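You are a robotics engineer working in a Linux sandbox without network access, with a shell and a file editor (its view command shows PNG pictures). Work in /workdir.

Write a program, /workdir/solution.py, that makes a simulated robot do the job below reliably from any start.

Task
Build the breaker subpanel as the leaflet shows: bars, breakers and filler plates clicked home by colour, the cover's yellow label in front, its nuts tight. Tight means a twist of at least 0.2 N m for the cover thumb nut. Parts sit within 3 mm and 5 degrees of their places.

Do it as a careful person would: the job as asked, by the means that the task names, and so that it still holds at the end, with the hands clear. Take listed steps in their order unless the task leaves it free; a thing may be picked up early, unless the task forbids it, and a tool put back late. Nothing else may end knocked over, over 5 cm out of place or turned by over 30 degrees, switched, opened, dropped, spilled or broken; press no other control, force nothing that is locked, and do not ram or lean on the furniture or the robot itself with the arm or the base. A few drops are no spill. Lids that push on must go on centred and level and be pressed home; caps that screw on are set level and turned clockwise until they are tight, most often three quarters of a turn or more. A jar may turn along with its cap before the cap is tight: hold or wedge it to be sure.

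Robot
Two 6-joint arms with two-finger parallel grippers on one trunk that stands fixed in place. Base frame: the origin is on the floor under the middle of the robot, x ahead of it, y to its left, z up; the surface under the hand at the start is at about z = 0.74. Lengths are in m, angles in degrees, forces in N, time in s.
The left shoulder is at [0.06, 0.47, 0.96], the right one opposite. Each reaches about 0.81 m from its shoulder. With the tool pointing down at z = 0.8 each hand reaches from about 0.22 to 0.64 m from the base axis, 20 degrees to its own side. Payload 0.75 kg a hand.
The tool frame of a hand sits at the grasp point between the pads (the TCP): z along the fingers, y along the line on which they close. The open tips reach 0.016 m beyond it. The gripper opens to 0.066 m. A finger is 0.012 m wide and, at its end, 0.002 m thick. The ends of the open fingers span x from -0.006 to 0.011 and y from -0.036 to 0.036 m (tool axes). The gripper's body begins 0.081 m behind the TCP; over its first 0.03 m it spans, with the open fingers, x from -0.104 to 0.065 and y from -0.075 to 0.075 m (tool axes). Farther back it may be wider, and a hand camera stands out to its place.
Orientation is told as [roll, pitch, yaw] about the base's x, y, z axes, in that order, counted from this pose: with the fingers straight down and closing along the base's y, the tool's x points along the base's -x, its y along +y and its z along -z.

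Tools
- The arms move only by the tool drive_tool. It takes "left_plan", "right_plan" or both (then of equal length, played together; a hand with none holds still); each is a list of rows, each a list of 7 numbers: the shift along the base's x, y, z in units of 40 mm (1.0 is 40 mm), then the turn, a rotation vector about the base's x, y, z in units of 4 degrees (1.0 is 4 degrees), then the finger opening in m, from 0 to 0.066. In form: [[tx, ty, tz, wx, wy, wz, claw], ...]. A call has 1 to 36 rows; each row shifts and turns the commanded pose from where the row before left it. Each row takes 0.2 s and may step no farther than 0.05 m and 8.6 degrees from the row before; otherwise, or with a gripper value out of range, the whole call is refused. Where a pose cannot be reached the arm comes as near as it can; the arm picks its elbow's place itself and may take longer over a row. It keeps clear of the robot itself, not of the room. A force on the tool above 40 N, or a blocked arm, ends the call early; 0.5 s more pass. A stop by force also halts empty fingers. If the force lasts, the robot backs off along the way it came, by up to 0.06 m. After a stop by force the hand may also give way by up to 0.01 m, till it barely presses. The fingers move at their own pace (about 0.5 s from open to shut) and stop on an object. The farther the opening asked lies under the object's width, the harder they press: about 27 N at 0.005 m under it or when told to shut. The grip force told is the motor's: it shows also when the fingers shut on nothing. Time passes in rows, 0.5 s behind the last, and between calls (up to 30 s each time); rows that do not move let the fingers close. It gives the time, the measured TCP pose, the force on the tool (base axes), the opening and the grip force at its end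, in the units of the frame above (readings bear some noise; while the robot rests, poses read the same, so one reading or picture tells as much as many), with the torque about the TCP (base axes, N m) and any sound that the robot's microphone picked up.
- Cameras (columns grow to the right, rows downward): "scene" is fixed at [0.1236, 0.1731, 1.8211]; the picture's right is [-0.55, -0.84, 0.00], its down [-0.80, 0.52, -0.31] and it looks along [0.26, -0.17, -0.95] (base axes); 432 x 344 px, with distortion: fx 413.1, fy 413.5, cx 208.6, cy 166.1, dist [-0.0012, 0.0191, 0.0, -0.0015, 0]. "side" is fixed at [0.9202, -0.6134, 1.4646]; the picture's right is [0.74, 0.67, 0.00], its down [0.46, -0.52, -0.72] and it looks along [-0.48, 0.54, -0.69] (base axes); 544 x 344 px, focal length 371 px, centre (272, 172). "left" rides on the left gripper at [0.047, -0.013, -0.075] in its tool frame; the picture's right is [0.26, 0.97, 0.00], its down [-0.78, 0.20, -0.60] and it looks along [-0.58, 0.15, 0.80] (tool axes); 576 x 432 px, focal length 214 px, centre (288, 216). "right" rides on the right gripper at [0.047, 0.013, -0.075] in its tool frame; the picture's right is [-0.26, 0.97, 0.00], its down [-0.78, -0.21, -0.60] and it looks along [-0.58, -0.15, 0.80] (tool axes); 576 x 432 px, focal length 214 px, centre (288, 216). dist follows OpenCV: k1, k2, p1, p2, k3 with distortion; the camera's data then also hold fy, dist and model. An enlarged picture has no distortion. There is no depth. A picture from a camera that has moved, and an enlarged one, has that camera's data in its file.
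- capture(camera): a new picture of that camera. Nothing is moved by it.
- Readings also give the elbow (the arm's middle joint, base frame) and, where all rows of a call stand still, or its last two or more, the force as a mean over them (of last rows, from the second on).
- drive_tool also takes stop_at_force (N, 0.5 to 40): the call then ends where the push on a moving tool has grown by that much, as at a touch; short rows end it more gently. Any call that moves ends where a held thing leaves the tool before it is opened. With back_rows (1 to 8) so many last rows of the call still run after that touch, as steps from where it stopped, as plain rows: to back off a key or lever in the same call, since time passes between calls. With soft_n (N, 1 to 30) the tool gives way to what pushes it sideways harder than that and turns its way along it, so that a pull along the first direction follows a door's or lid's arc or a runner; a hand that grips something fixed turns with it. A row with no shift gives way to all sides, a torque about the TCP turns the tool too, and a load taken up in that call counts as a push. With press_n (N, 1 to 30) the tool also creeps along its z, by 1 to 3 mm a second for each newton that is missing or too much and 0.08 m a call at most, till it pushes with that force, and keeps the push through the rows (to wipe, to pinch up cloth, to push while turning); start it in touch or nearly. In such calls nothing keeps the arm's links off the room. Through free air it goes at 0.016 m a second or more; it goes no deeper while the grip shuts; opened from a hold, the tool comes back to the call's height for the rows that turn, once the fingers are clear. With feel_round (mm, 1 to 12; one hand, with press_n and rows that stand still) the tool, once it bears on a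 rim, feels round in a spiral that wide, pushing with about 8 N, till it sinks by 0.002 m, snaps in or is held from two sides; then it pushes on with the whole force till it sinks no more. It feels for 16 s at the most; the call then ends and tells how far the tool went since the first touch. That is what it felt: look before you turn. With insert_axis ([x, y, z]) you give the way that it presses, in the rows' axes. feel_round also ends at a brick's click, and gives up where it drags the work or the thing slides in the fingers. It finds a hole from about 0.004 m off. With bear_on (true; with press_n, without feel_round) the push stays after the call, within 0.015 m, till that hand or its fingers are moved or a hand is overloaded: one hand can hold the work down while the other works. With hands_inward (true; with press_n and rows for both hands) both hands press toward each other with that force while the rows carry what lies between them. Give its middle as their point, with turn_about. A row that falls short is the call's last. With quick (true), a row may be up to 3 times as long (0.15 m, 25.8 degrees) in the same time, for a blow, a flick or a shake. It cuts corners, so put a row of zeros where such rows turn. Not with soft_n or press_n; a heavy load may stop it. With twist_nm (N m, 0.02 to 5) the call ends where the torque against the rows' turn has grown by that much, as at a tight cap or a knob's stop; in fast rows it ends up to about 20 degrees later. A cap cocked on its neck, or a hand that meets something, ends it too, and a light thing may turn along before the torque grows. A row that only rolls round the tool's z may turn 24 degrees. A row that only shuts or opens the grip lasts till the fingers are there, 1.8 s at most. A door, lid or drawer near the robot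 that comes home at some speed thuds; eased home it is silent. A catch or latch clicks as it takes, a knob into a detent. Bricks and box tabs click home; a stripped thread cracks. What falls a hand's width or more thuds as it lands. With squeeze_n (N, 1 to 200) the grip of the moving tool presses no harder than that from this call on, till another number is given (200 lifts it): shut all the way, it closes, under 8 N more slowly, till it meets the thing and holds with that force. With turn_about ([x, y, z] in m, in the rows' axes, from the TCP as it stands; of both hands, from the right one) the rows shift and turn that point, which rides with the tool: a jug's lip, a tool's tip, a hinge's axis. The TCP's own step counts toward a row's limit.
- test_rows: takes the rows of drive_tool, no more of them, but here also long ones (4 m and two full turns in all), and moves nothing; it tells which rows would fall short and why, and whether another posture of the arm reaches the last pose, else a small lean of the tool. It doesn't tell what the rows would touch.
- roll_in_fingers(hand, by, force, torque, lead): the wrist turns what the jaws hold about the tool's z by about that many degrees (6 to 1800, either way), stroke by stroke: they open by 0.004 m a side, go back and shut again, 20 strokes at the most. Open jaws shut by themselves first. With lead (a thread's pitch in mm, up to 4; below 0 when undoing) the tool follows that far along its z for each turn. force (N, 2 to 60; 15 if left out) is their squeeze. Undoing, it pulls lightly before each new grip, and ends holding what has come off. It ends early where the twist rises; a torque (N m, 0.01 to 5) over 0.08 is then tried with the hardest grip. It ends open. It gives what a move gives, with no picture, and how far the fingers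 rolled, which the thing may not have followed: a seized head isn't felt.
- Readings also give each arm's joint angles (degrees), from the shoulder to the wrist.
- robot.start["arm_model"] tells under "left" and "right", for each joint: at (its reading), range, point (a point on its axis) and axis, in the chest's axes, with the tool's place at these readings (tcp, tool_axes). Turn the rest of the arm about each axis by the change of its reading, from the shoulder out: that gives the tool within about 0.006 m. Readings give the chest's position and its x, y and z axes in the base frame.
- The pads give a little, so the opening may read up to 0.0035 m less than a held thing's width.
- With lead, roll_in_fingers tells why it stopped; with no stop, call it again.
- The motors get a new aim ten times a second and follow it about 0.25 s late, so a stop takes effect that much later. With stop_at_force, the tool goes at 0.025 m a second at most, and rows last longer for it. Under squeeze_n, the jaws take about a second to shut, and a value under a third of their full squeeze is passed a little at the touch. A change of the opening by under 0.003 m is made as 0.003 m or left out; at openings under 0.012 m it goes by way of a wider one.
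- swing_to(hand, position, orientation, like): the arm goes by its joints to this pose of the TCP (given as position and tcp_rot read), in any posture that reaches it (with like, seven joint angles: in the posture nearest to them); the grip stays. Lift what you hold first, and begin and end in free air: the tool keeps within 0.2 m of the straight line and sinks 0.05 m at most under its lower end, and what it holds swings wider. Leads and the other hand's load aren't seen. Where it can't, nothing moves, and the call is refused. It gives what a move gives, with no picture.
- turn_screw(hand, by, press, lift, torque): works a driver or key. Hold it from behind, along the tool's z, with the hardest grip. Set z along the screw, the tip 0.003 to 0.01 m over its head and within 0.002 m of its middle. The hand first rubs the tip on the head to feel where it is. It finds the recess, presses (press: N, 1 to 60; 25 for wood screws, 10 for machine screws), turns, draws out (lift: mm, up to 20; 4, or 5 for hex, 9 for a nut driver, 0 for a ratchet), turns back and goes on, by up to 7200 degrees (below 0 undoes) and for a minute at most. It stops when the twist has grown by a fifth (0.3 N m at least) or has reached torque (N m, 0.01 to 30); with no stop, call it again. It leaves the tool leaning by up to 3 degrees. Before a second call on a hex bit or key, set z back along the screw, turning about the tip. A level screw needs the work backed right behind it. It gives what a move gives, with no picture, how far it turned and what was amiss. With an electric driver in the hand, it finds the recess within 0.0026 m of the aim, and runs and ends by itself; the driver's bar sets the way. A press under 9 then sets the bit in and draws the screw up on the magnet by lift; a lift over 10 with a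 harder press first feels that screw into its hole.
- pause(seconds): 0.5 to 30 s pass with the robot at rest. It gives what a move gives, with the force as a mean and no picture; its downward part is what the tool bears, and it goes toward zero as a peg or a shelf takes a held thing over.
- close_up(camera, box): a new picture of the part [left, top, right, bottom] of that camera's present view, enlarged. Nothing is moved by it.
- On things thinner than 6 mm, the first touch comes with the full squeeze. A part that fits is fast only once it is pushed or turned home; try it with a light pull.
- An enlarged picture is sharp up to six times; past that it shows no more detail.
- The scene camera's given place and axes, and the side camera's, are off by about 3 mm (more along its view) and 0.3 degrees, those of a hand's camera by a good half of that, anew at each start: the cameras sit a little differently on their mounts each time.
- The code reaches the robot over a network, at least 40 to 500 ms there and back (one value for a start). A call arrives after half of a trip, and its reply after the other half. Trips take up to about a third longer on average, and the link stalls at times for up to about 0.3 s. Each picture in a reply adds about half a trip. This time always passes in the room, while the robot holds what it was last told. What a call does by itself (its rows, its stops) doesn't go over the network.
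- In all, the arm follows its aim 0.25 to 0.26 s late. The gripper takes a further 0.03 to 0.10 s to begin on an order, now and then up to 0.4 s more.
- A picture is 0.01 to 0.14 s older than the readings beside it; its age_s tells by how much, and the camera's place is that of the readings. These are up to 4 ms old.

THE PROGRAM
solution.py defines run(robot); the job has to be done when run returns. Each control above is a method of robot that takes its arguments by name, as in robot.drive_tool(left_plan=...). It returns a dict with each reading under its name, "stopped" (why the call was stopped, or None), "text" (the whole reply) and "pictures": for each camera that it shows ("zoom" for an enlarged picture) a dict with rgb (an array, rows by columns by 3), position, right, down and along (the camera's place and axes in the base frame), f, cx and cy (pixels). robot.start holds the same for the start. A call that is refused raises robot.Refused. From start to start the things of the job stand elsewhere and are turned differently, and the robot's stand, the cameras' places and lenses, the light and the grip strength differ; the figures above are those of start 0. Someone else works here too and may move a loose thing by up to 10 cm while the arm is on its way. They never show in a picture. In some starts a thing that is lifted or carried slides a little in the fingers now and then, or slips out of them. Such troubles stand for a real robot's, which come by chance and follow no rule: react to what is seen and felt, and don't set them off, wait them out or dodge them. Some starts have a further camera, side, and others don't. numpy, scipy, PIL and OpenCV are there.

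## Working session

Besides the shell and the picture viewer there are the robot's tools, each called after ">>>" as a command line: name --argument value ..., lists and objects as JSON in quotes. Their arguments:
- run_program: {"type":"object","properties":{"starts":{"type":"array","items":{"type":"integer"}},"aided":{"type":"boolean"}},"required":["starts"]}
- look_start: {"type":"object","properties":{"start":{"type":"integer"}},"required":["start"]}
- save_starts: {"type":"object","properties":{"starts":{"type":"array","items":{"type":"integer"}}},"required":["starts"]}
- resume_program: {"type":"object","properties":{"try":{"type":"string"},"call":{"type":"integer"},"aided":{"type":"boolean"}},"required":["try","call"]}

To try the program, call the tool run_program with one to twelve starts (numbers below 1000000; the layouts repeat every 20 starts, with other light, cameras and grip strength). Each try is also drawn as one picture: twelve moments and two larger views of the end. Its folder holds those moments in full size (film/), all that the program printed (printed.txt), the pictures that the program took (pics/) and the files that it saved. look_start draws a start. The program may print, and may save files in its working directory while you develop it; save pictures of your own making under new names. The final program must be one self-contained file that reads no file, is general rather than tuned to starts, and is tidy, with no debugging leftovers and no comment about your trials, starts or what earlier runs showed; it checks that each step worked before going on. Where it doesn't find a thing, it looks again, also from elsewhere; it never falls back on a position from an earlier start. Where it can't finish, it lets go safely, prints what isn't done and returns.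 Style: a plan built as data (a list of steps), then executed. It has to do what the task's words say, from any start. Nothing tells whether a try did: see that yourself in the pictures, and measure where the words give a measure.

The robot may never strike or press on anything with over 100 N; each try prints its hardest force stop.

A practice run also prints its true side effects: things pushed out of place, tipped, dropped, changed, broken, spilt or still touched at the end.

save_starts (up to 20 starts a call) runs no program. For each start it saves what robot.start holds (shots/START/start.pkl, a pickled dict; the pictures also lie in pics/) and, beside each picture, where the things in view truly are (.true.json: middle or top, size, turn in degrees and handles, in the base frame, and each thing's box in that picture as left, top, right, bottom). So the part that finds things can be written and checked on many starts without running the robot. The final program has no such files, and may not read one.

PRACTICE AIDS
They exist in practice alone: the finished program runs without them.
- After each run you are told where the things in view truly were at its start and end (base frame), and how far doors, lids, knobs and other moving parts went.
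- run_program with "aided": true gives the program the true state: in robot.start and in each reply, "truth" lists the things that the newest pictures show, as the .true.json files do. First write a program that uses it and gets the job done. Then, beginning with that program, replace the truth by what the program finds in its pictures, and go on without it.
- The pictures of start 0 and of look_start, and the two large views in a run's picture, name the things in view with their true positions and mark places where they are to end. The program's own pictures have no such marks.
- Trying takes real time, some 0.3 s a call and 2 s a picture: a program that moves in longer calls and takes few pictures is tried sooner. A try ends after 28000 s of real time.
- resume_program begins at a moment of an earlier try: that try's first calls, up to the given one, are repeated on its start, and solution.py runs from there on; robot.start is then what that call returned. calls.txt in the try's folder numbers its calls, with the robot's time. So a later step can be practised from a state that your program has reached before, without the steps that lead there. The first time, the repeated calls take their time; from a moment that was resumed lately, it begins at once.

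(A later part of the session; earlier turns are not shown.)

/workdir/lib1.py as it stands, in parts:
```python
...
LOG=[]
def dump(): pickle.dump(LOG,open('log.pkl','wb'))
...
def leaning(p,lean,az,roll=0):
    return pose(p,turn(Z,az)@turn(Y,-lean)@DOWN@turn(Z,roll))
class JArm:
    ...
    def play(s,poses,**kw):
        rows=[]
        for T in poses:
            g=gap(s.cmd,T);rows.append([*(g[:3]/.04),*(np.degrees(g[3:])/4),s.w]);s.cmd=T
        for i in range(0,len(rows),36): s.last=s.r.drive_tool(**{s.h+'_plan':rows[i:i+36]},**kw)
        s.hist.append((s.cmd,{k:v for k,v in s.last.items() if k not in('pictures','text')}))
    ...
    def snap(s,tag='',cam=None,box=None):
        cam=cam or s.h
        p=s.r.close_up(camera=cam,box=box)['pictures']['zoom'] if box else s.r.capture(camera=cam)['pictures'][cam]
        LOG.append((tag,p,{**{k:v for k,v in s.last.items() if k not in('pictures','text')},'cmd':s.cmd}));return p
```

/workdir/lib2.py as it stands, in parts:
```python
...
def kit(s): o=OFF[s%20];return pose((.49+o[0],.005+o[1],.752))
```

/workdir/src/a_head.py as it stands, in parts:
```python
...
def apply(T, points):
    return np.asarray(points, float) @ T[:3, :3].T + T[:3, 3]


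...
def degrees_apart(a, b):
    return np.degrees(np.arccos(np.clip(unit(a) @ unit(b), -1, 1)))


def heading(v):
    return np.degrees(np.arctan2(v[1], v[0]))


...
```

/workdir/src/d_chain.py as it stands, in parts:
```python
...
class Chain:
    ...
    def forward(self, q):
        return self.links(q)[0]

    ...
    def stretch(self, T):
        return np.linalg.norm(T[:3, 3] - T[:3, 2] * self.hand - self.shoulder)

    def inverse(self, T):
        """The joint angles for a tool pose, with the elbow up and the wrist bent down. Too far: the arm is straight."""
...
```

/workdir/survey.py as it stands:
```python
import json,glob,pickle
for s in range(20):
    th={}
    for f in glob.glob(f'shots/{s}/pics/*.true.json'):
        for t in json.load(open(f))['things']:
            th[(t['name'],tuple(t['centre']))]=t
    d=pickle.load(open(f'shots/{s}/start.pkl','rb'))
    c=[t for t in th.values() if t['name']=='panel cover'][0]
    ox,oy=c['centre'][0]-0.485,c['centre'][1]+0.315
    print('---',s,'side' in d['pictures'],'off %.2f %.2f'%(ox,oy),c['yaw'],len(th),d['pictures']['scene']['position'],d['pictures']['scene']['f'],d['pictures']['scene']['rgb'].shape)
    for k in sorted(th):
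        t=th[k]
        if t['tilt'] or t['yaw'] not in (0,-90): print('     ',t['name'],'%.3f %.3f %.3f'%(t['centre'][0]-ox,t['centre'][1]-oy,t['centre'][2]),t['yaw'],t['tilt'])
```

```bash
cd /workdir; cat src/a_head.py src/b_solids.py src/c_vision.py
```

```text
"""Builds the breaker subpanel: bars, main breaker, two rows of breakers, cover, nuts and filler plates.

The arms' own readings are off by millimetres and degrees, so every fine move is steered by the hand's camera:
solid models of the box and of the parts are fitted to the edges in its pictures.
"""
import cv2
import numpy as np
from scipy.spatial.transform import Rotation

MM = 0.001
X, Y, Z = np.eye(3)


# ---------------------------------------------------------------- poses

def unit(v):
    v = np.asarray(v, float)
    return v / np.linalg.norm(v, axis=-1, keepdims=True)


def turn(axis, degrees):
    return Rotation.from_rotvec(unit(axis) * np.radians(degrees)).as_matrix()


def pose(place=(0, 0, 0), axes=np.eye(3)):
    T = np.eye(4)
    T[:3, :3], T[:3, 3] = axes, place
    return T


def inv(T):
    return pose(-T[:3, :3].T @ T[:3, 3], T[:3, :3].T)


def apply(T, points):
    return np.asarray(points, float) @ T[:3, :3].T + T[:3, 3]


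def shifted(T, by):
    return pose(by) @ T


def rotvec(R):
    return Rotation.from_matrix(R[:3, :3]).as_rotvec()


def nudged(T, twist, about=None):
    """T shifted by twist[:3] and turned by the rotation vector twist[3:] about a point (its origin if none)."""
    about = T[:3, 3] if about is None else about
    R = Rotation.from_rotvec(twist[3:]).as_matrix()
    return pose(about + twist[:3] - R @ about, R) @ T


def gap(A, B):
    """The twist that takes pose A to pose B."""
    return np.concatenate([B[:3, 3] - A[:3, 3], rotvec(B[:3, :3] @ A[:3, :3].T)])


def between(A, B, share):
    return nudged(A, gap(A, B) * share)


def degrees_apart(a, b):
    return np.degrees(np.arccos(np.clip(unit(a) @ unit(b), -1, 1)))


def heading(v):
    return np.degrees(np.arctan2(v[1], v[0]))


def wrapped(angle, period=360):
    return (angle + period / 2) % period - period / 2


# ---------------------------------------------------------------- solid models

SIDES = 16


class Solid:
    """A convex body between two polygons with as many corners (in mm). Smooth ones have no creases at their sides."""

    def __init__(self, low, high, colour, smooth=False, trusted=True):
        n = len(low)
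        self.corners = np.vstack([low, high]) * MM
        faces = [list(range(n)), list(range(n, 2 * n))] + [[i, (i + 1) % n, n + (i + 1) % n, n + i] for i in range(n)]
        planes = []
        for face in faces:
            ring = self.corners[face]
            normal = unit(np.cross(ring - ring.mean(0), np.roll(ring, -1, 0) - ring.mean(0)).sum(0))
            normal *= np.sign(normal @ (ring.mean(0) - self.corners.mean(0)))
            planes.append([*normal, (ring @ normal).max()])
        self.planes = np.array(planes)
        self.edges = np.array([e for i in range(n) for e in (
            (i, (i + 1) % n, 0, 2 + i, 0), (n + i, n + (i + 1) % n, 1, 2 + i, 0),
            (i, n + i, 2 + (i - 1) % n, 2 + i, int(smooth)))])
        self.colour, self.trusted = np.array(colour, float), trusted


def prism(outline, axis, span, colour, **kind):
    """An outline in the two other axes, drawn out along the given axis."""
    return Solid(*[np.insert(np.array(outline, float), axis, end, axis=1) for end in span], colour, **kind)


def block(xs, ys, zs, colour, **kind):
    return prism([(xs[0], ys[0]), (xs[1], ys[0]), (xs[1], ys[1]), (xs[0], ys[1])], 2, zs, colour, **kind)


def disc(middle, radius, zs, colour, axis=2, sides=SIDES, **kind):
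    a = np.arange(sides) * 2 * np.pi / sides
    radius = radius * 2 / (1 + np.cos(np.pi / sides))
    return prism(np.stack([np.cos(a), np.sin(a)], 1) * radius + middle, axis, zs, colour, smooth=True, **kind)


def around(middle, size):
    return middle - size / 2, middle + size / 2


def cast(eye, rays, solids):
    """For rays from one eye: depth, colour and normal of the first of the (solid, pose) pairs that each one meets."""
    depth = np.full(len(rays), np.inf)
    colour, normal = np.zeros((len(rays), 3)), np.zeros((len(rays), 3))
    ahead = unit(rays)
    for solid, T in solids:
        corners = apply(T, solid.corners) - eye
        middle = corners.mean(0)
        size = ((corners - middle) ** 2).sum(1).max()
        near = np.flatnonzero(middle @ middle - np.maximum(ahead @ middle, 0) ** 2 <= size)
        if not len(near):
            continue
        normals = solid.planes[:, :3] @ T[:3, :3].T
        rate = rays[near] @ normals.T
        rate[np.abs(rate) < 1e-12] = 1e-12
        t = (solid.planes[:, 3] + normals @ (T[:3, 3] - eye)) / rate
        entries = np.where(rate < 0, t, -np.inf)
        entry = entries.max(1)
        hit = (entry <= np.where(rate > 0, t, np.inf).min(1)) & (entry > 0) & (entry < depth[near])
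        which = near[hit]
        depth[which], colour[which], normal[which] = entry[hit], solid.colour, normals[entries[hit].argmax(1)]
    return depth, colour, normal


def placed(solids, T):
    return [(solid, T) for solid in solids]


# ---------------------------------------------------------------- fitting models to pictures

class View:
    """A picture with its camera: `frame` has the picture's right, down and along as its axes."""

    def __init__(self, picture, correction=np.eye(4)):
        self.rgb = np.asarray(picture["rgb"])
        self.image = cv2.GaussianBlur(self.rgb.astype(np.float32), (0, 0), 0.7)
        u, _, vt = np.linalg.svd(np.stack([picture["right"], picture["down"], picture["along"]], 1))
        self.told = pose(picture["position"], u @ vt)
        self.frame = correction @ self.told
        self.f, self.centre = picture["f"], np.array([picture["cx"], picture["cy"]])
        self.size = np.array(self.rgb.shape[1::-1])

    @property
    def eye(self):
        return self.frame[:3, 3]

    def project(self, points):
        p = apply(inv(self.frame), points)
        return self.centre + self.f * p[..., :2] / np.maximum(p[..., 2:], 1e-3)

    def depth(self, points):
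        return (points - self.eye) @ self.frame[:3, 2]

    def rays(self, pixels):
        flat = (pixels - self.centre) / self.f
        return np.concatenate([flat, np.ones_like(flat[..., :1])], -1) @ self.frame[:3, :3].T

    def on_level(self, pixels, z):
        rays = self.rays(np.asarray(pixels, float))
        return self.eye + rays * (z - self.eye[2]) / rays[..., 2:]

    def shows(self, pixels, margin=0):
        return ((pixels > margin) & (pixels < self.size - margin)).all(-1)

    def colours(self, pixels):
        at = (np.atleast_2d(pixels) - 0.5).astype(np.float32)
        at = at.reshape(len(at), -1, 2)
        seen = cv2.remap(self.image, at[..., 0], at[..., 1], cv2.INTER_LINEAR, borderMode=cv2.BORDER_REPLICATE)
        return seen.reshape(*np.shape(pixels)[:-1], 3)


def expected_colours(view, pixels, solids):
    """What the models should look like at these pixels, and how deep they lie there."""
    depth, colour, normal = cast(view.eye, view.rays(pixels), solids)
    colour = colour * (0.6 + 0.4 * np.clip(normal[:, 2:], 0, 1) ** 2)
    colour[~np.isfinite(depth)] = WOOD
    return depth, colour


class Outline:
    """Points along those edges of a body that a view should show, each with the colour step across it."""

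    def __init__(self, view, solids, T, others=(), spacing=6.0):
        self.view = view
        eye = apply(inv(T), view.eye)
        ends, source = [], []
        for s, solid in enumerate(solids):
            front = solid.planes[:, :3] @ eye > solid.planes[:, 3]
            a, b, smooth = front[solid.edges[:, 2]], front[solid.edges[:, 3]], solid.edges[:, 4] > 0
            pairs = solid.edges[np.where(smooth, a ^ b, a | b) & solid.trusted, :2]
            ends.append(solid.corners[pairs])
            source.append(np.insert(pairs, 0, s, axis=1))
        ends, source = np.vstack(ends), np.vstack(source)
        nearest = np.maximum(view.depth(apply(T, ends)).min(1), 0.06)
        length = np.linalg.norm(ends[:, 1] - ends[:, 0], axis=1) * view.f / nearest
        counts = np.where(length > 2, np.maximum(length // spacing, 1), 0).astype(int)
        edge = np.repeat(np.arange(len(ends)), counts)
        share = (np.arange(len(edge)) - np.repeat(np.cumsum(counts) - counts, counts) + 0.5) / counts[edge]
        way = ends[edge, 1] - ends[edge, 0]
        local = ends[edge, 0] + way * share[:, None]
        points = apply(T, local)
        pixels, depth = view.project(points), view.depth(points)
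        tangent = view.project(apply(T, local + unit(way) * 1e-4)) - pixels
        keep = view.shows(pixels, 3) & (depth > 0.02) & (np.linalg.norm(tangent, axis=1) * depth / view.f > 2e-5)
        pixels, depth, tangent = pixels[keep], depth[keep], unit(tangent[keep])
        normal = tangent @ [[0, 1], [-1, 0]]
        probes = pixels + np.array([-0.8, -0.02, 0.02, 0.8])[:, None, None] * normal
        deep, colour = expected_colours(view, probes.reshape(-1, 2), placed(solids, T) + list(others))
        deep, colour = deep.reshape(4, -1), colour.reshape(4, -1, 3)
        step = colour[3] - colour[0]
        contrast = np.linalg.norm(step, axis=1) / (np.linalg.norm(colour[0] + colour[3], axis=1) / 2 + 40)
        good = (deep[1:3].min(0) > depth - 0.3 * MM) & (deep[[0, 3]].min(0) > depth - 8 * MM) & (contrast > 0.12)
        good &= np.abs(colour[1] - colour[2]).sum(1) > 1
        self.local, self.source, self.share = local[keep][good], source[edge][keep][good], share[keep][good]
        self.pixels, self.normal, self.tangent = pixels[good], normal[good], tangent[good]
        self.step, self.contrast = unit(step[good]), np.minimum(contrast[good], 0.7)

    def __len__(self):
        return len(self.pixels)

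    def search(self, reach):
        """Looks across each point, up to `reach` pixels either way, for colour steps of the expected kind."""
        self.reach = reach = int(np.ceil(reach)) + 1
        offsets = np.arange(-reach - 1, reach + 2)
        line = self.pixels[:, None] + offsets[:, None] * self.normal[:, None]
        profile = sum(self.view.colours(line + k * self.tangent[:, None]) for k in (-1.5, 0, 1.5)) / 3
        rise = profile[:, 2:] - profile[:, :-2]
        along = np.einsum("nsc,nc->ns", rise, self.step)
        likeness = np.clip(along / (np.linalg.norm(rise, axis=2) + 1e-6), 0, 1) ** 2
        level = np.linalg.norm(profile[:, 1:-1], axis=2) + 40
        self.score = np.tanh(np.maximum(along / level - 0.015, 0) / (0.35 * self.contrast[:, None])) * likeness
        self.score *= self.view.shows(line[:, 1:-1], 1)
        a, b, c = along[:, :-2], along[:, 1:-1], along[:, 2:]
        strength = np.where((b > a) & (b >= c), self.score[:, 1:-1], 0)
        where = offsets[2:-2] + np.clip(0.5 * (a - c) / np.minimum(a - 2 * b + c, -1e-6), -0.5, 0.5)
        best = np.argsort(-strength, 1)[:, :4]
        self.found, self.strength = np.take_along_axis(where, best, 1), np.take_along_axis(strength, best, 1)

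    def across(self, points):
        return ((self.view.project(points) - self.pixels) * self.normal).sum(-1)

    def support(self, poses, blur):
        """How well the found steps bear out each of these poses of the body."""
        score = cv2.GaussianBlur(self.score.astype(np.float32), (2 * int(2 * blur) + 1, 1), blur)
        points = np.einsum("kij,nj->kni", poses[:, :3, :3], self.local) + poses[:, None, :3, 3]
        index = np.rint(self.across(points)).astype(int) + self.reach
        inside = (index >= 0) & (index < score.shape[1])
        return (score[np.arange(len(self)), np.where(inside, index, 0)] * inside) @ self.contrast

    def match(self, points, width):
        """For each point: how far its likeliest step lies off (pixels), and the weight that this deserves."""
        off = self.found - self.across(points)[:, None]
        belief = self.strength * np.exp(-0.5 * (off / width) ** 2)
        total = belief.sum(1)
        return (belief * off).sum(1) / (total + 1e-9), total / (total + 0.25) * self.contrast / 0.7

    def slopes(self, points, about):
        """How each point moves across its edge with a twist of the body about a point."""
        view = self.view
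        p = apply(inv(view.frame), points)
        grad = np.column_stack([self.normal, -(self.normal * p[:, :2]).sum(1) / p[:, 2]]) * view.f / p[:, 2:]
        grad = grad @ view.frame[:3, :3].T
        return np.hstack([grad, np.cross(points - about, grad)])


class Fit:
    """The outcome of a fit: the pose, the share of the outline that was found, and the pose's covariance."""

    def __init__(self, T, share=0.0, count=0, covariance=np.eye(6), about=np.zeros(3)):
        self.T, self.share, self.count, self.covariance, self.about = T, share, count, covariance, about

    def doubt(self, point):
        """The standard deviation of where this point of the body lies."""
        J = np.hstack([np.eye(3), -np.cross(np.eye(3), point - self.about)])
        return np.sqrt(np.linalg.eigvalsh(J @ self.covariance @ J.T).max())


def freedom(shift, degrees, axes=np.eye(3)):
    """Twists (as columns) by which a pose may be off: shifts in mm along, and turns about, the given axes."""
    spread = np.concatenate([np.broadcast_to(shift, 3) * MM, np.radians(np.broadcast_to(degrees, 3))])
    return np.kron(np.eye(2), axes[:3, :3]) * np.maximum(spread, 1e-7)


def fit(views, solids, T, free, others=(), about=None, spacing=6.0, draws=1500):
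    """Fits the pose T of a body to the views. `free` tells how far it may be off (one standard deviation)."""
    about = T[:3, 3] if about is None else about
    state, covariance = np.zeros(6), np.eye(6)
    rng = np.random.default_rng(0)
    result = Fit(T)
    for stage in range(3):
        now = nudged(T, free @ state, about)
        outlines = [o for o in (Outline(v, solids, now, others, spacing) for v in views) if len(o)]
        if sum(map(len, outlines)) < 10:
            return result
        widths = (1.6, 1.2, 0.9, 0.7, 0.7)
        if stage == 0:
            spread = max(np.percentile(np.linalg.norm(o.slopes(apply(now, o.local), about) @ free, axis=1), 90)
                         for o in outlines)
            for o in outlines:
                o.search(np.clip(2.5 * spread, 5, 60))
            scale = 1.0
            while scale * spread > 2.0:
                trials = state + scale * np.vstack([np.zeros(6), rng.normal(size=(draws, 6))])
                twists = trials @ free.T
                R = Rotation.from_rotvec(twists[:, 3:]).as_matrix()
                poses = np.tile(np.eye(4), (len(trials), 1, 1))
                poses[:, :3, :3] = R @ T[:3, :3]
                poses[:, :3, 3] = R @ (T[:3, 3] - about) + about + twists[:, :3]
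                blur = max(1.0, 0.2 * scale * spread)
                merit = sum(o.support(poses, blur) for o in outlines) * np.exp(-0.004 * (trials ** 2).sum(1))
                state, scale = trials[merit.argmax()], scale * 0.4
            widths = (3.0, 2.4, 1.8, 1.4, 1.0)
        else:
            for o in outlines:
                o.search(6 if stage == 1 else 3)
            widths = (2.4,) * (stage == 1) * 2 + widths
        for width in widths:
            now = nudged(T, free @ state, about)
            H, g, found = np.eye(6), -state, 0.0
            for o in outlines:
                points = apply(now, o.local)
                off, weight = o.match(points, width)
                J = o.slopes(points, about) @ free
                found += weight.sum()
                weight = weight / (4 * width ** 2)
                H, g = H + J.T @ (J * weight[:, None]), g + J.T @ (weight * off)
            covariance = np.linalg.inv(H)
            state = state + covariance @ g
        whole = sum(o.contrast.sum() / 0.7 for o in outlines)
        result = Fit(nudged(T, free @ state, about), found / (0.8 * whole), found, free @ covariance @ free.T, about)
    return result
```

```bash
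cd /workdir; cat src/d_chain.py src/e_models.py lib1.py lib2.py
```

```text
# ---------------------------------------------------------------- the arms' kinematics

DOWN = np.diag([-1.0, 1.0, -1.0])
HAND_AXES = np.array([[0.0, 0, 1], [0, 1, 0], [-1, 0, 0]])


def spin(axis, angle):
    c, s = np.cos(angle), np.sin(angle)
    i, j = (axis + 1) % 3, (axis + 2) % 3
    R = np.eye(3)
    R[i, i], R[i, j], R[j, i], R[j, j] = c, -s, s, c
    return R


class Chain:
    """Waist, shoulder, elbow, forearm roll, wrist pitch and tool roll, in radians and alike for both arms."""

    def __init__(self, start, side):
        model = start["arm_model"][side]
        points = np.array(model["point"])
        mirror = np.sign(model["axis"][0][2])
        self.signs = np.array([mirror, 1, 1, mirror, 1, mirror])
        self.shoulder = points[1] + np.array(start["chest position"])
        upper = points[3] - points[1]
        self.upper, self.fore = np.linalg.norm(upper), np.linalg.norm(points[5] - points[3])
        self.hand = np.linalg.norm(np.array(model["tcp"]) - points[5])
        self.kink = np.arctan2(np.hypot(*upper[:2]), upper[2]) - np.radians(model["at"][1])
        self.limits = np.sort(np.radians(np.delete(model["range"], 2, 0)) * self.signs[:, None])

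    def angles(self, told):
        return np.radians(np.delete(told, 2)) * self.signs

    def links(self, q):
        """The tool's pose, and each joint's axis with a point on it."""
        waist = spin(2, q[0])
        elbow = self.shoulder + waist @ spin(1, q[1] + self.kink) @ Z * self.upper
        fore = waist @ spin(1, q[1] + q[2] - np.pi / 2)
        wrist = elbow + fore[:, 0] * self.fore
        hand = fore @ spin(0, q[3]) @ spin(1, q[4])
        tool = pose(wrist + hand[:, 0] * self.hand, hand @ spin(0, q[5]) @ HAND_AXES)
        axes = np.array([Z, waist[:, 1], waist[:, 1], fore[:, 0], hand[:, 1], hand[:, 0]])
        return tool, axes, np.array([self.shoulder, self.shoulder, elbow, wrist, wrist, wrist])

    def forward(self, q):
        return self.links(q)[0]

    def jacobian(self, q, point=None):
        tool, axes, points = self.links(q)
        return np.hstack([np.cross(axes, (tool[:3, 3] if point is None else point) - points), axes]).T

    def stretch(self, T):
        return np.linalg.norm(T[:3, 3] - T[:3, 2] * self.hand - self.shoulder)

    def inverse(self, T):
        """The joint angles for a tool pose, with the elbow up and the wrist bent down. Too far: the arm is straight."""
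        w = T[:3, 3] - T[:3, 2] * self.hand - self.shoulder
        a, b, c = self.upper, self.fore, np.linalg.norm(w)
        bend = np.arccos(np.clip((c * c - a * a - b * b) / (2 * a * b), -1, 1))
        lean = np.arctan2(np.hypot(w[0], w[1]), w[2]) - np.arctan2(b * np.sin(bend), a + b * np.cos(bend))
        waist = np.arctan2(w[1], w[0])
        M = (spin(2, waist) @ spin(1, lean + bend - np.pi / 2)).T @ T[:3, :3] @ HAND_AXES.T
        return np.array([waist, lean - self.kink, bend + self.kink, np.arctan2(M[1, 0], -M[2, 0]),
                         np.arccos(np.clip(M[0, 0], -1, 1)), np.arctan2(M[0, 1], M[0, 2])])


# ---------------------------------------------------------------- the kit (mm; the origin is on the board, under the box's middle)

WOOD, BOARD, PINE = (175, 150, 100), (105, 95, 70), (160, 120, 70)
STEEL, SILVER, BRASS, COPPER = (145, 160, 180), (200, 200, 200), (175, 145, 60), (185, 105, 55)
BLACK, SLATE = (50, 50, 54), (62, 64, 70)
COLOURS = {"white": (205, 215, 220), "green": (55, 145, 80), "red": (205, 55, 55), "blue": (60, 100, 190),
           "yellow": (225, 200, 50), "orange": (215, 105, 35)}
BOTH = (-1, 1)
PITCH, ROW, PAN, RIM, SHEET = 26.22, 43.0, 11.0, 53.0, 2.0
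HOLDER, HOLDER_FLOOR, STUD, STUD_TOP, RIB = 121.0, 25.0, (89.0, 134.0), 69.4, 125.0


def roofed(xs, ys, zs, rise, inset, colour):
    (x0, x1), (y0, y1) = sorted(xs), sorted(ys)
    rings = [[(x0 + i, y0 + i, z), (x1 - i, y0 + i, z), (x1 - i, y1 - i, z), (x0 + i, y1 - i, z)]
             for i, z in ((0, zs[1]), (inset, zs[1] + rise))]
    return [block(xs, ys, zs, colour), Solid(*rings, colour, trusted=False)]


def box_model():
    solids = [block((-102, 102), (-147, 147), (0, 4), (70, 82, 95), trusted=False),
              block((-91, 91), (-96.5, 96.5), (4, PAN), SLATE),
              *roofed((-5.3, 5.3), (-96.5, 96.5), (PAN, 19), 3, 3.5, SLATE)]
    for s in BOTH:
        tint, y = COLOURS["white" if s > 0 else "green"], s * HOLDER
        solids += [block((s * 105, s * 102), (-150, 150), (0, RIM), STEEL),
                   block((-105, 105), (s * 150, s * 147), (0, RIM), STEEL),
                   block(around(s * ROW, 14), (-88, 88), (PAN, PAN + 0.3), COPPER),
                   block((-62, 62), around(y, 21.8), (4, HOLDER_FLOOR), tint),
                   *roofed((s * 80.9, s * 91), (-96.5, 96.5), (PAN, 16.8), 2.5, 3.5, SLATE)]
        solids += [block(around(s * ROW, 28), around(k * PITCH, 2), (PAN, 20), (130, 70, 40)) for k in range(-3, 4)]
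        for t in BOTH:
            solids += [block((s * 76, s * 104), (t * 121, t * 149), (RIM - 3, RIM), STEEL),
                       disc((s * STUD[0], t * STUD[1]), 2.2, (RIM, STUD_TOP), SILVER, sides=8),
                       block((-50, 50), (y + t * 6.6, y + t * 10.9), (HOLDER_FLOOR, 28.3), tint),
                       block((t * 55.6, t * 62), around(y, 21.8), (HOLDER_FLOOR, 28.3), tint)]
    return solids


def breaker_model(colour):
    poles = (-0.5, 0.5) if colour == "yellow" else (0,)
    more = PITCH * (len(poles) - 1)
    width = around(0, 24.6 + more)
    return [block((-36.8, 36.8), width, (0, 39.7), BLACK), block((-21.7, 21.7), width, (39.7, 57.6), BLACK),
            block((-3.9, 3.9), around(0, 11.9 + more), (57.6, 68.2), COLOURS[colour]),
            block((-20.15, 20.15), around(0, 21.4 + more), (57.6, 57.85), COLOURS[colour]),
            block((-25.3, 25.3), around(0, 24.9 + more), (15.6, 33.9), (255, 255, 255)),
            *[disc((s * 29.55, p * PITCH), 3.5, (39.7, 40), SILVER, sides=8) for s in BOTH for p in poles]]


def bar_model(colour):
    return [block((-55, 55), (-6, 6), (0, 14), BRASS if colour == "green" else (160, 160, 155)),
            block((-49.8, 49.8), (-6.25, 6.25), (10, 14.6), COLOURS[colour]),
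            *[disc(((k - 3.5) * 12.58, 0), 3.3, (14.6, 16.5), (175, 175, 175), sides=8) for k in range(8)]]


def cover_model():
    sheet, paint = (0, SHEET), (SHEET, SHEET + 0.1)
    solids = [block((-19.6, 19.6), (-92.6, 92.6), sheet, STEEL), block((-11, 11), (-75, 75), paint, (235, 235, 235)),
              block((-97, -75), (-65, 65), paint, COLOURS["yellow"])]
    for s in BOTH:
        solids += [block((s * 66.5, s * 105), (-92.6, 92.6), sheet, STEEL),
                   block((-105, 105), (s * 92.6, s * 150), sheet, STEEL),
                   block((-39.5, 39.5), around(s * RIB, 11.7), (SHEET, 18.6), STEEL),
                   *[disc((t * STUD[0], s * STUD[1]), 4.1, paint, BLACK, sides=8) for t in BOTH]]
    return solids


def filler_model():
    tint = COLOURS["orange"]
    return [block((-22.5, 22.5), (-12.2, 12.2), (0, 5), tint), block((-28, 28), (-12.5, 12.5), (5, 7), tint),
            block((-15.7, 15.7), (-5.9, 5.9), (7, 27.5), tint)]


def nut_model():
    return [disc((0, 0), 12.8, (0, 14), (190, 205, 225)), disc((0, 0), 3.2, (14, 14.1), BLACK, sides=8)]


BOX = box_model()
BENCH = [block((-210, 120), (-485, 405), (-12, 0), BOARD, trusted=False),
         block((-260, 600), (-800, 800), (-40, -12), WOOD, trusted=False)]

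import pickle,sys,time
for f in ('a_head','b_solids','c_vision','d_chain'): exec(open(f'/workdir/src/{f}.py').read())
LOG=[]
def dump(): pickle.dump(LOG,open('log.pkl','wb'))
def told(r,h): return pose(r[h+'_position'],Rotation.from_euler('xyz',r[h+'_tcp_rot'],degrees=True).as_matrix()@DOWN)
def leaning(p,lean,az,roll=0):
    return pose(p,turn(Z,az)@turn(Y,-lean)@DOWN@turn(Z,roll))
class JArm:
    def __init__(s,robot,h):
        s.r=robot;s.h=h;s.c=Chain(robot.start,h);s.last=robot.start;s.cmd=told(s.last,h);s.w=.066;s.hist=[]
    def play(s,poses,**kw):
        rows=[]
        for T in poses:
            g=gap(s.cmd,T);rows.append([*(g[:3]/.04),*(np.degrees(g[3:])/4),s.w]);s.cmd=T
        for i in range(0,len(rows),36): s.last=s.r.drive_tool(**{s.h+'_plan':rows[i:i+36]},**kw)
        s.hist.append((s.cmd,{k:v for k,v in s.last.items() if k not in('pictures','text')}))
    def go(s,T,tail=0,**kw):
        g=gap(s.cmd,T);n=max(1,int(np.ceil(max(np.linalg.norm(g[:3])/.035,np.degrees(np.linalg.norm(g[3:]))/8))))
        s.play([between(s.cmd,T,(i+1)/n) for i in range(n)]+[T]*tail,**kw)
    def q(s):
        return s.c.angles(s.last[s.h+'_joint angles'])
    def snap(s,tag='',cam=None,box=None):
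        cam=cam or s.h
        p=s.r.close_up(camera=cam,box=box)['pictures']['zoom'] if box else s.r.capture(camera=cam)['pictures'][cam]
        LOG.append((tag,p,{**{k:v for k,v in s.last.items() if k not in('pictures','text')},'cmd':s.cmd}));return p
import glob
exec(open('/workdir/lib1.py').read())
exec(open('/workdir/src/e_models.py').read())
from PIL import Image
np.set_printoptions(precision=2,suppress=True,linewidth=200)
def save(name,im): Image.fromarray(im).save(f'/workdir/v/{name}.png')
def finger_solids(w):
    S=[]
    for s in(-1,1):
        y=w/2
        def sec(z,x0,x1,t): return [(x0,s*y,z),(x1,s*y,z),(x1,s*(y+t),z),(x0,s*(y+t),z)]
        S.append(Solid(sec(18,-6,11,4),sec(-75,-36,42,40),(40,40,40),trusted=False))
    return S
def draw(view,outs,scale=1):
    im=cv2.resize((255*(view.rgb/255.)**.7).astype(np.uint8),None,fx=scale,fy=scale,interpolation=cv2.INTER_CUBIC)
    for o in outs:
        if not len(o): continue
        o.search(3);off=np.abs(o.found);ok=((off<1.2)&(o.strength>.15)).any(1)
        for p,t,k in zip(o.pixels,o.tangent,ok):
            a,b=(p-t*1.2)*scale-.5,(p+t*1.2)*scale-.5
            cv2.line(im,tuple(np.rint(a*16).astype(int)),tuple(np.rint(b*16).astype(int)),(0,255,0) if k else (255,0,255),1,cv2.LINE_AA,4)
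    return im
def tile(ims,cols):
    h=max(i.shape[0] for i in ims);w=max(i.shape[1] for i in ims)
    W=np.zeros((h*((len(ims)+cols-1)//cols),w*cols,3),np.uint8)
    for k,i in enumerate(ims): W[h*(k//cols):h*(k//cols)+i.shape[0],w*(k%cols):w*(k%cols)+i.shape[1]]=i
    return W
OFF={0:(0,0),6:(0,0),12:(0,0),16:(0,0),4:(0,-.05),9:(0,-.05),14:(0,-.05),17:(0,-.05),18:(0,-.05),3:(.05,0),11:(.05,0),13:(.05,0),5:(.05,-.05),1:(.1,0),19:(.1,0),2:(.05,.05),7:(.05,.05),8:(0,.1),10:(0,.05),15:(.05,.1)}
def kit(s): o=OFF[s%20];return pose((.49+o[0],.005+o[1],.752))
```

View /workdir/start0/pics/000_side.png

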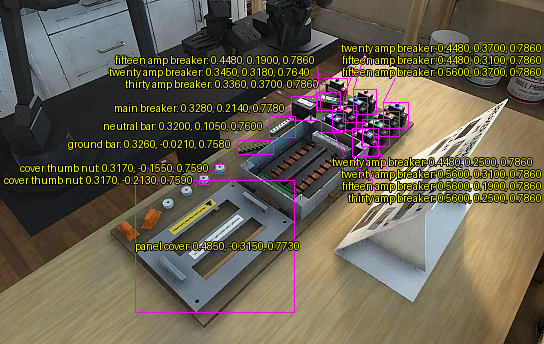

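```bash
cd /workdir; python3 survey.py; ls runs runs/*9* | head -60; ls v | wc -l; cat solution.py
```

```text
--- 0 True off 0.00 0.00 -90.0 16 [0.1236 0.1731 1.8211] 413.1 (344, 432, 3)
      ground bar 0.326 -0.021 0.758 27.0 90
      main breaker 0.328 0.214 0.778 38.0 90
      twenty amp breaker 0.345 0.318 0.764 35.0 90
--- 1 True off 0.10 0.00 -90.0 16 [0.2878 0.3517 1.9715] 430.2 (344, 432, 3)
      neutral bar 0.337 0.100 0.758 27.0 90
      twenty amp breaker 0.329 0.308 0.764 19.0 90
--- 2 True off 0.05 0.05 -90.0 16 [0.6739 0.4216 2.1448] 472.2 (344, 432, 3)
      cover thumb nut 0.313 -0.201 0.759 -59.0 0
      main breaker 0.349 0.217 0.778 13.0 90
      thirty amp breaker 0.542 0.238 0.764 33.0 90
--- 3 True off 0.05 0.00 -90.0 16 [ 0.4894 -0.1421  2.2222] 442.9 (344, 432, 3)
--- 4 True off 0.00 -0.05 -90.0 16 [0.1664 0.0989 1.8397] 389.6 (344, 432, 3)
      main breaker 0.348 0.248 0.778 34.0 90
      thirty amp breaker 0.542 0.245 0.764 19.0 90
--- 5 True off 0.05 -0.05 -90.0 16 [ 0.7036 -0.2167  1.8516] 360.8 (344, 432, 3)
      ground bar 0.335 -0.031 0.758 29.0 90
      main breaker 0.320 0.241 0.778 38.0 90
      neutral bar 0.304 0.104 0.758 145.0 90
      thirty amp breaker 0.318 0.379 0.764 78.0 90
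--- 6 True off 0.00 0.00 -90.0 16 [ 0.5569 -0.295   2.2166] 455.3 (344, 432, 3)
      cover thumb nut 0.300 -0.208 0.759 -99.0 0
      cover thumb nut 0.303 -0.142 0.759 -8.0 0
      fifteen amp breaker 0.556 0.381 0.764 75.0 90
      ground bar 0.317 -0.016 0.758 85.0 90
--- 7 True off 0.05 0.05 -90.0 16 [ 0.6844 -0.1011  2.2047] 472.2 (344, 432, 3)
      cover thumb nut 0.303 -0.207 0.759 53.0 0
      ground bar 0.306 0.032 0.758 -177.0 90
      neutral bar 0.309 0.137 0.758 57.0 90
--- 8 True off 0.00 0.10 -90.0 16 [ 0.4831 -0.1197  2.2147] 439.0 (344, 432, 3)
      cover thumb nut 0.300 -0.207 0.759 139.0 0
      thirty amp breaker 0.548 0.249 0.764 38.0 90
--- 9 True off 0.00 -0.05 -90.0 16 [0.196  0.114  1.8607] 411.5 (344, 432, 3)
      main breaker 0.357 0.224 0.778 13.0 90
      twenty amp breaker 0.442 0.381 0.764 33.0 90
--- 10 True off 0.00 0.05 -90.0 16 [-0.0224  0.3036  2.1306] 472.2 (344, 432, 3)
      fifteen amp breaker 0.538 0.365 0.764 35.0 90
      main breaker 0.346 0.239 0.778 13.0 90
      thirty amp breaker 0.344 0.378 0.764 47.0 90
--- 11 True off 0.05 0.00 -90.0 16 [ 0.9221 -0.0259  2.1369] 472.2 (344, 432, 3)
      cover thumb nut 0.315 -0.201 0.759 10.0 0
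--- 12 True off 0.00 0.00 -90.0 16 [0.0872 0.2396 1.8252] 416.7 (344, 432, 3)
      cover thumb nut 0.297 -0.208 0.759 -81.0 0
      fifteen amp breaker 0.549 0.375 0.764 63.0 90
      ground bar 0.318 -0.009 0.758 63.0 90
--- 13 True off 0.05 0.00 -90.0 16 [ 0.6935 -0.0138  2.2032] 472.2 (344, 432, 3)
      fifteen amp breaker 0.552 0.197 0.764 71.0 90
      neutral bar 0.318 0.119 0.758 161.0 90
--- 14 True off 0.00 -0.05 -90.0 16 [ 0.5771 -0.0898  1.8512] 383.0 (344, 432, 3)
      main breaker 0.332 0.239 0.778 13.0 90
      twenty amp breaker 0.556 0.303 0.764 33.0 90
--- 15 True off 0.05 0.10 -90.0 16 [ 0.2363 -0.2383  1.8199] 323.5 (344, 432, 3)
      neutral bar 0.304 0.142 0.758 -170.0 90
--- 16 True off 0.00 0.00 -90.0 16 [0.0695 0.2079 2.1684] 472.2 (344, 432, 3)
      cover thumb nut 0.301 -0.144 0.759 142.0 0
--- 17 True off 0.00 -0.05 -90.0 16 [ 0.64   -0.1641  2.2166] 472.2 (344, 432, 3)
      cover thumb nut 0.304 -0.212 0.759 19.0 0
      twenty amp breaker 0.445 0.363 0.764 19.0 90
--- 18 True off 0.00 -0.05 -90.0 16 [ 0.5503 -0.0857  1.8682] 386.8 (344, 432, 3)
      cover thumb nut 0.334 -0.164 0.759 -3.0 0
      fifteen amp breaker 0.568 0.357 0.764 23.0 90
      main breaker 0.323 0.243 0.778 14.0 90
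      neutral bar 0.324 0.132 0.758 27.0 90
      twenty amp breaker 0.348 0.321 0.786 -72.0 0
--- 19 True off 0.10 0.00 -90.0 16 [ 0.3134 -0.3379  1.8204] 329.6 (344, 432, 3)
      cover thumb nut 0.300 -0.138 0.759 -129.0 0
      fifteen amp breaker 0.427 0.204 0.764 98.0 90
      main breaker 0.313 0.215 0.778 25.0 90
      neutral bar 0.303 0.110 0.758 40.0 90
runs:
002_start1
003_start1
004_start1
005_start8
006_start8
007_start8
008_start8
009_start16
009_start8

runs/009_start16:
calls.txt
film
film.png
hist.pkl
log.pkl
pics
printed.txt
solution.py

runs/009_start8:
calls.txt
film
film.png
hist.pkl
log.pkl
pics
printed.txt
solution.py
5
exec(open('/workdir/lib1.py').read())
def run(robot):
    out={};print('t0',time.time()%10000)
    try: go(robot,out)
    finally: pickle.dump(out,open('hist.pkl','wb'));dump();print('t1',time.time()%10000)
def go(robot,out):
    a=JArm(robot,'left');b=JArm(robot,'right')
    b.go(leaning([0.25,-0.5,1.05],0,0))
    T=leaning([0.53,0.0,0.87],40,-25)
    a.go(shifted(T,[0,0,.08]));a.go(T,tail=1)
    q0=a.c.inverse(T)
    for j,step in enumerate((.08,.1,.1,.25,.2,.25)):
        n=len(a.hist);q=q0.copy()
        for k,d in enumerate([1]*7+[-1]*14):
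            q[j]+=np.radians(step)*d;a.play([a.c.forward(q)])
            if j in(0,3) and k%2==0: a.snap('j%d'%j)
        out[j]=a.hist[n:];a.go(T)
    rng=np.random.default_rng(0)
    for amp,n in((0.5,8),(.9,12),(1.4,16)):
        m=len(a.hist)
        for k in range(8):
            q=q0+np.radians(rng.normal(size=6)*.4)
            a.play([a.c.forward(q)]+[a.c.forward(q+np.radians(amp)*np.array([.7,.6,-.5,1.5,1,1.5])*(-1)**i*(1-i/n)) for i in range(n+1)])
            if amp==.9: a.snap('dither')
        out['d',amp]=a.hist[m:]
```

```bash
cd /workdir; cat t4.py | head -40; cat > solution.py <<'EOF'
exec(open('/workdir/lib2.py').read())
import os
def run(robot):
    try: go(robot)
    finally: dump()
def jgo(a,T,tail=1):
    q0=a.c.inverse(a.cmd);q1=a.c.inverse(T)
    n=1
    while True:
        P=[a.c.forward(q0+(q1-q0)*(i+1)/n) for i in range(n)]
        G=[gap(A,B) for A,B in zip([a.cmd]+P,P)]
        if max(max(np.linalg.norm(g[:3])/.045,np.degrees(np.linalg.norm(g[3:]))/8.3) for g in G)<1: break
        n+=1
    a.play(P+[P[-1]]*tail)
def go(robot):
    s=int(os.getcwd().split('start')[-1]);K=kit(s)
    arms={h:JArm(robot,h) for h in('left','right')}
    rng=np.random.default_rng(s)
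    if s==16:
        a,b=arms['left'],arms['right']
        jgo(b,leaning([0.40,-0.12,0.90],0,0,90))
        jgo(a,leaning([0.40,0.07,1.0],40,-90))
        a.snap('fing');a.snap('fing',box=[168,126,408,306]);LOG.append(('other',None,{k:v for k,v in b.last.items() if k not in('pictures','text')}))
        b.w=0.02;b.play([b.cmd]*3);a.snap('fing');LOG.append(('other',None,{k:v for k,v in b.last.items() if k not in('pictures','text')}));b.w=.066
        jgo(a,leaning([0.33,0.2,1.05],0,0));jgo(b,leaning([0.33,-0.2,1.05],0,0))
    for h,sg in(('left',1),('right',-1)):
        o=arms['right' if sg>0 else 'left'];a=arms[h]
        jgo(o,leaning([0.25,-sg*0.5,1.05],0,0))
        n=0
        while n<22:
            p=apply(K,[rng.uniform(-.2,.07),sg*rng.uniform(-.05,.27),rng.uniform(.15,.2)])
            az=heading(p-a.c.shoulder)+rng.uniform(-50,50)
            T=leaning(p,rng.uniform(0,50),az,rng.uniform(-40,40)*(rng.random()<.4))
            q=a.c.inverse(T)
            if a.c.stretch(T)>.598 or q[4]<np.radians(20) or abs(q[3])>1.7 or abs(q[5])>2.5: continue
            cam=apply(T,[.047,0,-.075]);al=T[:3,:3]@[-.58,sg*.15,.8]
            if degrees_apart(al,K[:3,3]-cam)>35: continue
            jgo(a,T);a.snap(h);n+=1
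EOF
```

```text
exec(open('lib1.py').read())
import glob
np.set_printoptions(precision=2,suppress=True,linewidth=200)
st=pickle.load(open('shots/8/start.pkl','rb'));c=Chain(st,'left')
H=pickle.load(open(glob.glob('runs/009*8/hist.pkl')[0],'rb'))
def qfine(r,h='left'):
    q=c.angles(r[h+'_joint angles']);T=told(r,h)
    Tq,ax,pts=c.links(q);J=c.jacobian(q)
    Je=np.zeros((3,6));Je[:,:2]=np.cross(ax[:2],pts[2]-pts[:2]).T
    A=np.vstack([np.eye(6)/5e-4,J[:3]/1e-4,J[3:]/8e-4,Je/1e-4]);g=gap(Tq,T)
    y=np.concatenate([np.zeros(6),g[:3]/1e-4,g[3:]/8e-4,(np.array(r[h+'_elbow'])-pts[2])/1e-4])
    return q+np.linalg.lstsq(A,y,rcond=None)[0]
if __name__=='__main__':
  for j in range(6):
    qc=np.degrees([c.inverse(T) for T,r in H[j]]);qm=np.degrees([qfine(r) for T,r in H[j]])
    tau=np.array([c.jacobian(qfine(r)).T@np.r_[r['left_contact_force'],r['left_wrist_torque']] for T,r in H[j]])
    print('joint',j);print(' meas',qm[:,j]-qc[0,j]);print(' err ',qc[:,j]-qm[:,j]);print(' tau ',tau[:,j])
  for k in H:
    if type(k)==tuple:
        e=np.degrees([c.inverse(T)-qfine(r) for T,r in H[k]]);print(k,e.mean(0),e.std(0),np.std([gap(T,told(r,'left'))[:3]*1000 for T,r in H[k]],0))
```

>>> run_program --starts '[16,3,19,15]'

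```text
start 16: the program ran to its end; ended at 131 s after 98 calls; force stops 0; side effects: none; picture: runs/010_start16/film.png
truly, at the start (base frame, m): panel cover middle [0.485, -0.315, 0.773], turned -90.0 degrees; twenty amp breaker middle [0.448, 0.25, 0.786], turned -90.0 degrees; twenty amp breaker middle [0.56, 0.31, 0.786], turned -90.0 degrees; thirty amp breaker middle [0.336, 0.37, 0.786], turned -90.0 degrees; fifteen amp breaker middle [0.56, 0.19, 0.786], turned -90.0 degrees; fifteen amp breaker middle [0.56, 0.37, 0.786], turned -90.0 degrees; twenty amp breaker middle [0.336, 0.31, 0.786], turned -90.0 degrees; fifteen amp breaker middle [0.448, 0.31, 0.786], turned -90.0 degrees; thirty amp breaker middle [0.56, 0.25, 0.786], turned -90.0 degrees; twenty amp breaker middle [0.448, 0.37, 0.786], turned -90.0 degrees; fifteen amp breaker middle [0.448, 0.19, 0.786], turned -90.0 degrees; main breaker middle [0.336, 0.232, 0.786], turned -90.0 degrees; neutral bar middle [0.32, 0.105, 0.76], turned 0.0 degrees; ground bar middle [0.32, -0.04, 0.76], turned 0.0 degrees; cover thumb nut middle [0.301, -0.144, 0.759], turned 142.0 degrees; cover thumb nut middle [0.317, -0.213, 0.759], turned -90.0 degrees
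truly, at the end (base frame, m): panel cover middle [0.485, -0.315, 0.773], turned -90.0 degrees; twenty amp breaker middle [0.448, 0.25, 0.786], turned -90.0 degrees; twenty amp breaker middle [0.56, 0.31, 0.786], turned -90.0 degrees; thirty amp breaker middle [0.336, 0.37, 0.786], turned -90.0 degrees; fifteen amp breaker middle [0.56, 0.19, 0.786], turned -90.0 degrees; fifteen amp breaker middle [0.56, 0.37, 0.786], turned -90.0 degrees; twenty amp breaker middle [0.336, 0.31, 0.786], turned -90.0 degrees; fifteen amp breaker middle [0.448, 0.31, 0.786], turned -90.0 degrees; thirty amp breaker middle [0.56, 0.25, 0.786], turned -90.0 degrees; twenty amp breaker middle [0.448, 0.37, 0.786], turned -90.0 degrees; fifteen amp breaker middle [0.448, 0.19, 0.786], turned -90.0 degrees; main breaker middle [0.336, 0.232, 0.786], turned -90.0 degrees; neutral bar middle [0.32, 0.105, 0.76], turned 0.0 degrees; ground bar middle [0.32, -0.04, 0.76], turned 0.0 degrees; cover thumb nut middle [0.301, -0.144, 0.759], turned 142.0 degrees; cover thumb nut middle [0.317, -0.213, 0.759], turned -90.0 degrees

start 3: the program ran to its end; ended at 148 s after 90 calls; force stops 0; side effects: none; picture: runs/010_start3/film.png
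truly, at the start (base frame, m): panel cover middle [0.535, -0.315, 0.773], turned -90.0 degrees; twenty amp breaker middle [0.498, 0.25, 0.786], turned -90.0 degrees; twenty amp breaker middle [0.61, 0.31, 0.786], turned -90.0 degrees; thirty amp breaker middle [0.386, 0.37, 0.786], turned -90.0 degrees; fifteen amp breaker middle [0.61, 0.19, 0.786], turned -90.0 degrees; fifteen amp breaker middle [0.61, 0.37, 0.786], turned -90.0 degrees; twenty amp breaker middle [0.386, 0.31, 0.786], turned -90.0 degrees; fifteen amp breaker middle [0.498, 0.31, 0.786], turned -90.0 degrees; thirty amp breaker middle [0.61, 0.25, 0.786], turned -90.0 degrees; twenty amp breaker middle [0.498, 0.37, 0.786], turned -90.0 degrees; fifteen amp breaker middle [0.498, 0.19, 0.786], turned -90.0 degrees; main breaker middle [0.386, 0.232, 0.786], turned -90.0 degrees; neutral bar middle [0.37, 0.105, 0.76], turned 0.0 degrees; ground bar middle [0.37, -0.04, 0.76], turned 0.0 degrees; cover thumb nut middle [0.367, -0.155, 0.759], turned -90.0 degrees; cover thumb nut middle [0.367, -0.213, 0.759], turned -90.0 degrees
truly, at the end (base frame, m): panel cover middle [0.535, -0.315, 0.773], turned -90.0 degrees; twenty amp breaker middle [0.498, 0.25, 0.786], turned -90.0 degrees; twenty amp breaker middle [0.61, 0.31, 0.786], turned -90.0 degrees; thirty amp breaker middle [0.386, 0.37, 0.786], turned -90.0 degrees; fifteen amp breaker middle [0.61, 0.19, 0.786], turned -90.0 degrees; fifteen amp breaker middle [0.61, 0.37, 0.786], turned -90.0 degrees; twenty amp breaker middle [0.386, 0.31, 0.786], turned -90.0 degrees; fifteen amp breaker middle [0.498, 0.31, 0.786], turned -90.0 degrees; thirty amp breaker middle [0.61, 0.25, 0.786], turned -90.0 degrees; twenty amp breaker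 middle [0.498, 0.37, 0.786], turned -90.0 degrees; fifteen amp breaker middle [0.498, 0.19, 0.786], turned -90.0 degrees; main breaker middle [0.386, 0.232, 0.786], turned -90.0 degrees; neutral bar middle [0.37, 0.105, 0.76], turned 0.0 degrees; ground bar middle [0.37, -0.04, 0.76], turned 0.0 degrees; cover thumb nut middle [0.367, -0.155, 0.759], turned -90.0 degrees; cover thumb nut middle [0.367, -0.213, 0.759], turned -90.0 degrees

start 19: the program ran to its end; ended at 115 s after 90 calls; force stops 0; side effects: none; picture: runs/010_start19/film.png
truly, at the start (base frame, m): panel cover middle [0.585, -0.315, 0.773], turned -90.0 degrees; twenty amp breaker middle [0.548, 0.25, 0.786], turned -90.0 degrees; twenty amp breaker middle [0.66, 0.31, 0.786], turned -90.0 degrees; thirty amp breaker middle [0.436, 0.37, 0.786], turned -90.0 degrees; fifteen amp breaker middle [0.66, 0.19, 0.786], turned -90.0 degrees; fifteen amp breaker middle [0.66, 0.37, 0.786], turned -90.0 degrees; twenty amp breaker middle [0.436, 0.31, 0.786], turned -90.0 degrees; fifteen amp breaker middle [0.548, 0.31, 0.786], turned -90.0 degrees; thirty amp breaker middle [0.66, 0.25, 0.786], turned -90.0 degrees; twenty amp breaker middle [0.548, 0.37, 0.786], turned -90.0 degrees; fifteen amp breaker middle [0.527, 0.204, 0.764], turned 98.0 degrees; main breaker middle [0.413, 0.215, 0.778], turned 25.0 degrees; neutral bar middle [0.403, 0.11, 0.758], turned 40.0 degrees; ground bar middle [0.42, -0.04, 0.76], turned 0.0 degrees; cover thumb nut middle [0.4, -0.138, 0.759], turned -129.0 degrees; cover thumb nut middle [0.417, -0.213, 0.759], turned -90.0 degrees
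truly, at the end (base frame, m): panel cover middle [0.585, -0.315, 0.773], turned -90.0 degrees; twenty amp breaker middle [0.548, 0.25, 0.786], turned -90.0 degrees; twenty amp breaker middle [0.66, 0.31, 0.786], turned -90.0 degrees; thirty amp breaker middle [0.436, 0.37, 0.786], turned -90.0 degrees; fifteen amp breaker middle [0.66, 0.19, 0.786], turned -90.0 degrees; fifteen amp breaker middle [0.66, 0.37, 0.786], turned -90.0 degrees; twenty amp breaker middle [0.436, 0.31, 0.786], turned -90.0 degrees; fifteen amp breaker middle [0.548, 0.31, 0.786], turned -90.0 degrees; thirty amp breaker middle [0.66, 0.25, 0.786], turned -90.0 degrees; twenty amp breaker middle [0.548, 0.37, 0.786], turned -90.0 degrees; fifteen amp breaker middle [0.527, 0.204, 0.764], turned 98.0 degrees; main breaker middle [0.413, 0.215, 0.778], turned 25.0 degrees; neutral bar middle [0.403, 0.11, 0.758], turned 40.0 degrees; ground bar middle [0.42, -0.04, 0.76], turned 0.0 degrees; cover thumb nut middle [0.4, -0.138, 0.759], turned -129.0 degrees; cover thumb nut middle [0.417, -0.213, 0.759], turned -90.0 degrees

start 15: the program ran to its end; ended at 111 s after 90 calls; force stops 0; side effects: none; picture: runs/010_start15/film.png
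truly, at the start (base frame, m): panel cover middle [0.535, -0.215, 0.773], turned -90.0 degrees; twenty amp breaker middle [0.498, 0.35, 0.786], turned -90.0 degrees; twenty amp breaker middle [0.61, 0.41, 0.786], turned -90.0 degrees; thirty amp breaker middle [0.386, 0.47, 0.786], turned -90.0 degrees; fifteen amp breaker middle [0.61, 0.29, 0.786], turned -90.0 degrees; fifteen amp breaker middle [0.61, 0.47, 0.786], turned -90.0 degrees; twenty amp breaker middle [0.386, 0.41, 0.786], turned -90.0 degrees; fifteen amp breaker middle [0.498, 0.41, 0.786], turned -90.0 degrees; thirty amp breaker middle [0.61, 0.35, 0.786], turned -90.0 degrees; twenty amp breaker middle [0.498, 0.47, 0.786], turned -90.0 degrees; fifteen amp breaker middle [0.498, 0.29, 0.786], turned -90.0 degrees; main breaker middle [0.386, 0.332, 0.786], turned -90.0 degrees; neutral bar middle [0.354, 0.242, 0.758], turned -170.0 degrees; ground bar middle [0.37, 0.06, 0.76], turned 0.0 degrees; cover thumb nut middle [0.367, -0.055, 0.759], turned -90.0 degrees; cover thumb nut middle [0.367, -0.113, 0.759], turned -90.0 degrees
truly, at the end (base frame, m): panel cover middle [0.535, -0.215, 0.773], turned -90.0 degrees; twenty amp breaker middle [0.498, 0.35, 0.786], turned -90.0 degrees; twenty amp breaker middle [0.61, 0.41, 0.786], turned -90.0 degrees; thirty amp breaker middle [0.386, 0.47, 0.786], turned -90.0 degrees; fifteen amp breaker middle [0.61, 0.29, 0.786], turned -90.0 degrees; fifteen amp breaker middle [0.61, 0.47, 0.786], turned -90.0 degrees; twenty amp breaker middle [0.386, 0.41, 0.786], turned -90.0 degrees; fifteen amp breaker middle [0.498, 0.41, 0.786], turned -90.0 degrees; thirty amp breaker middle [0.61, 0.35, 0.786], turned -90.0 degrees; twenty amp breaker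 middle [0.498, 0.47, 0.786], turned -90.0 degrees; fifteen amp breaker middle [0.498, 0.29, 0.786], turned -90.0 degrees; main breaker middle [0.386, 0.332, 0.786], turned -90.0 degrees; neutral bar middle [0.354, 0.242, 0.758], turned -170.0 degrees; ground bar middle [0.37, 0.06, 0.76], turned 0.0 degrees; cover thumb nut middle [0.367, -0.055, 0.759], turned -90.0 degrees; cover thumb nut middle [0.367, -0.113, 0.759], turned -90.0 degrees
```

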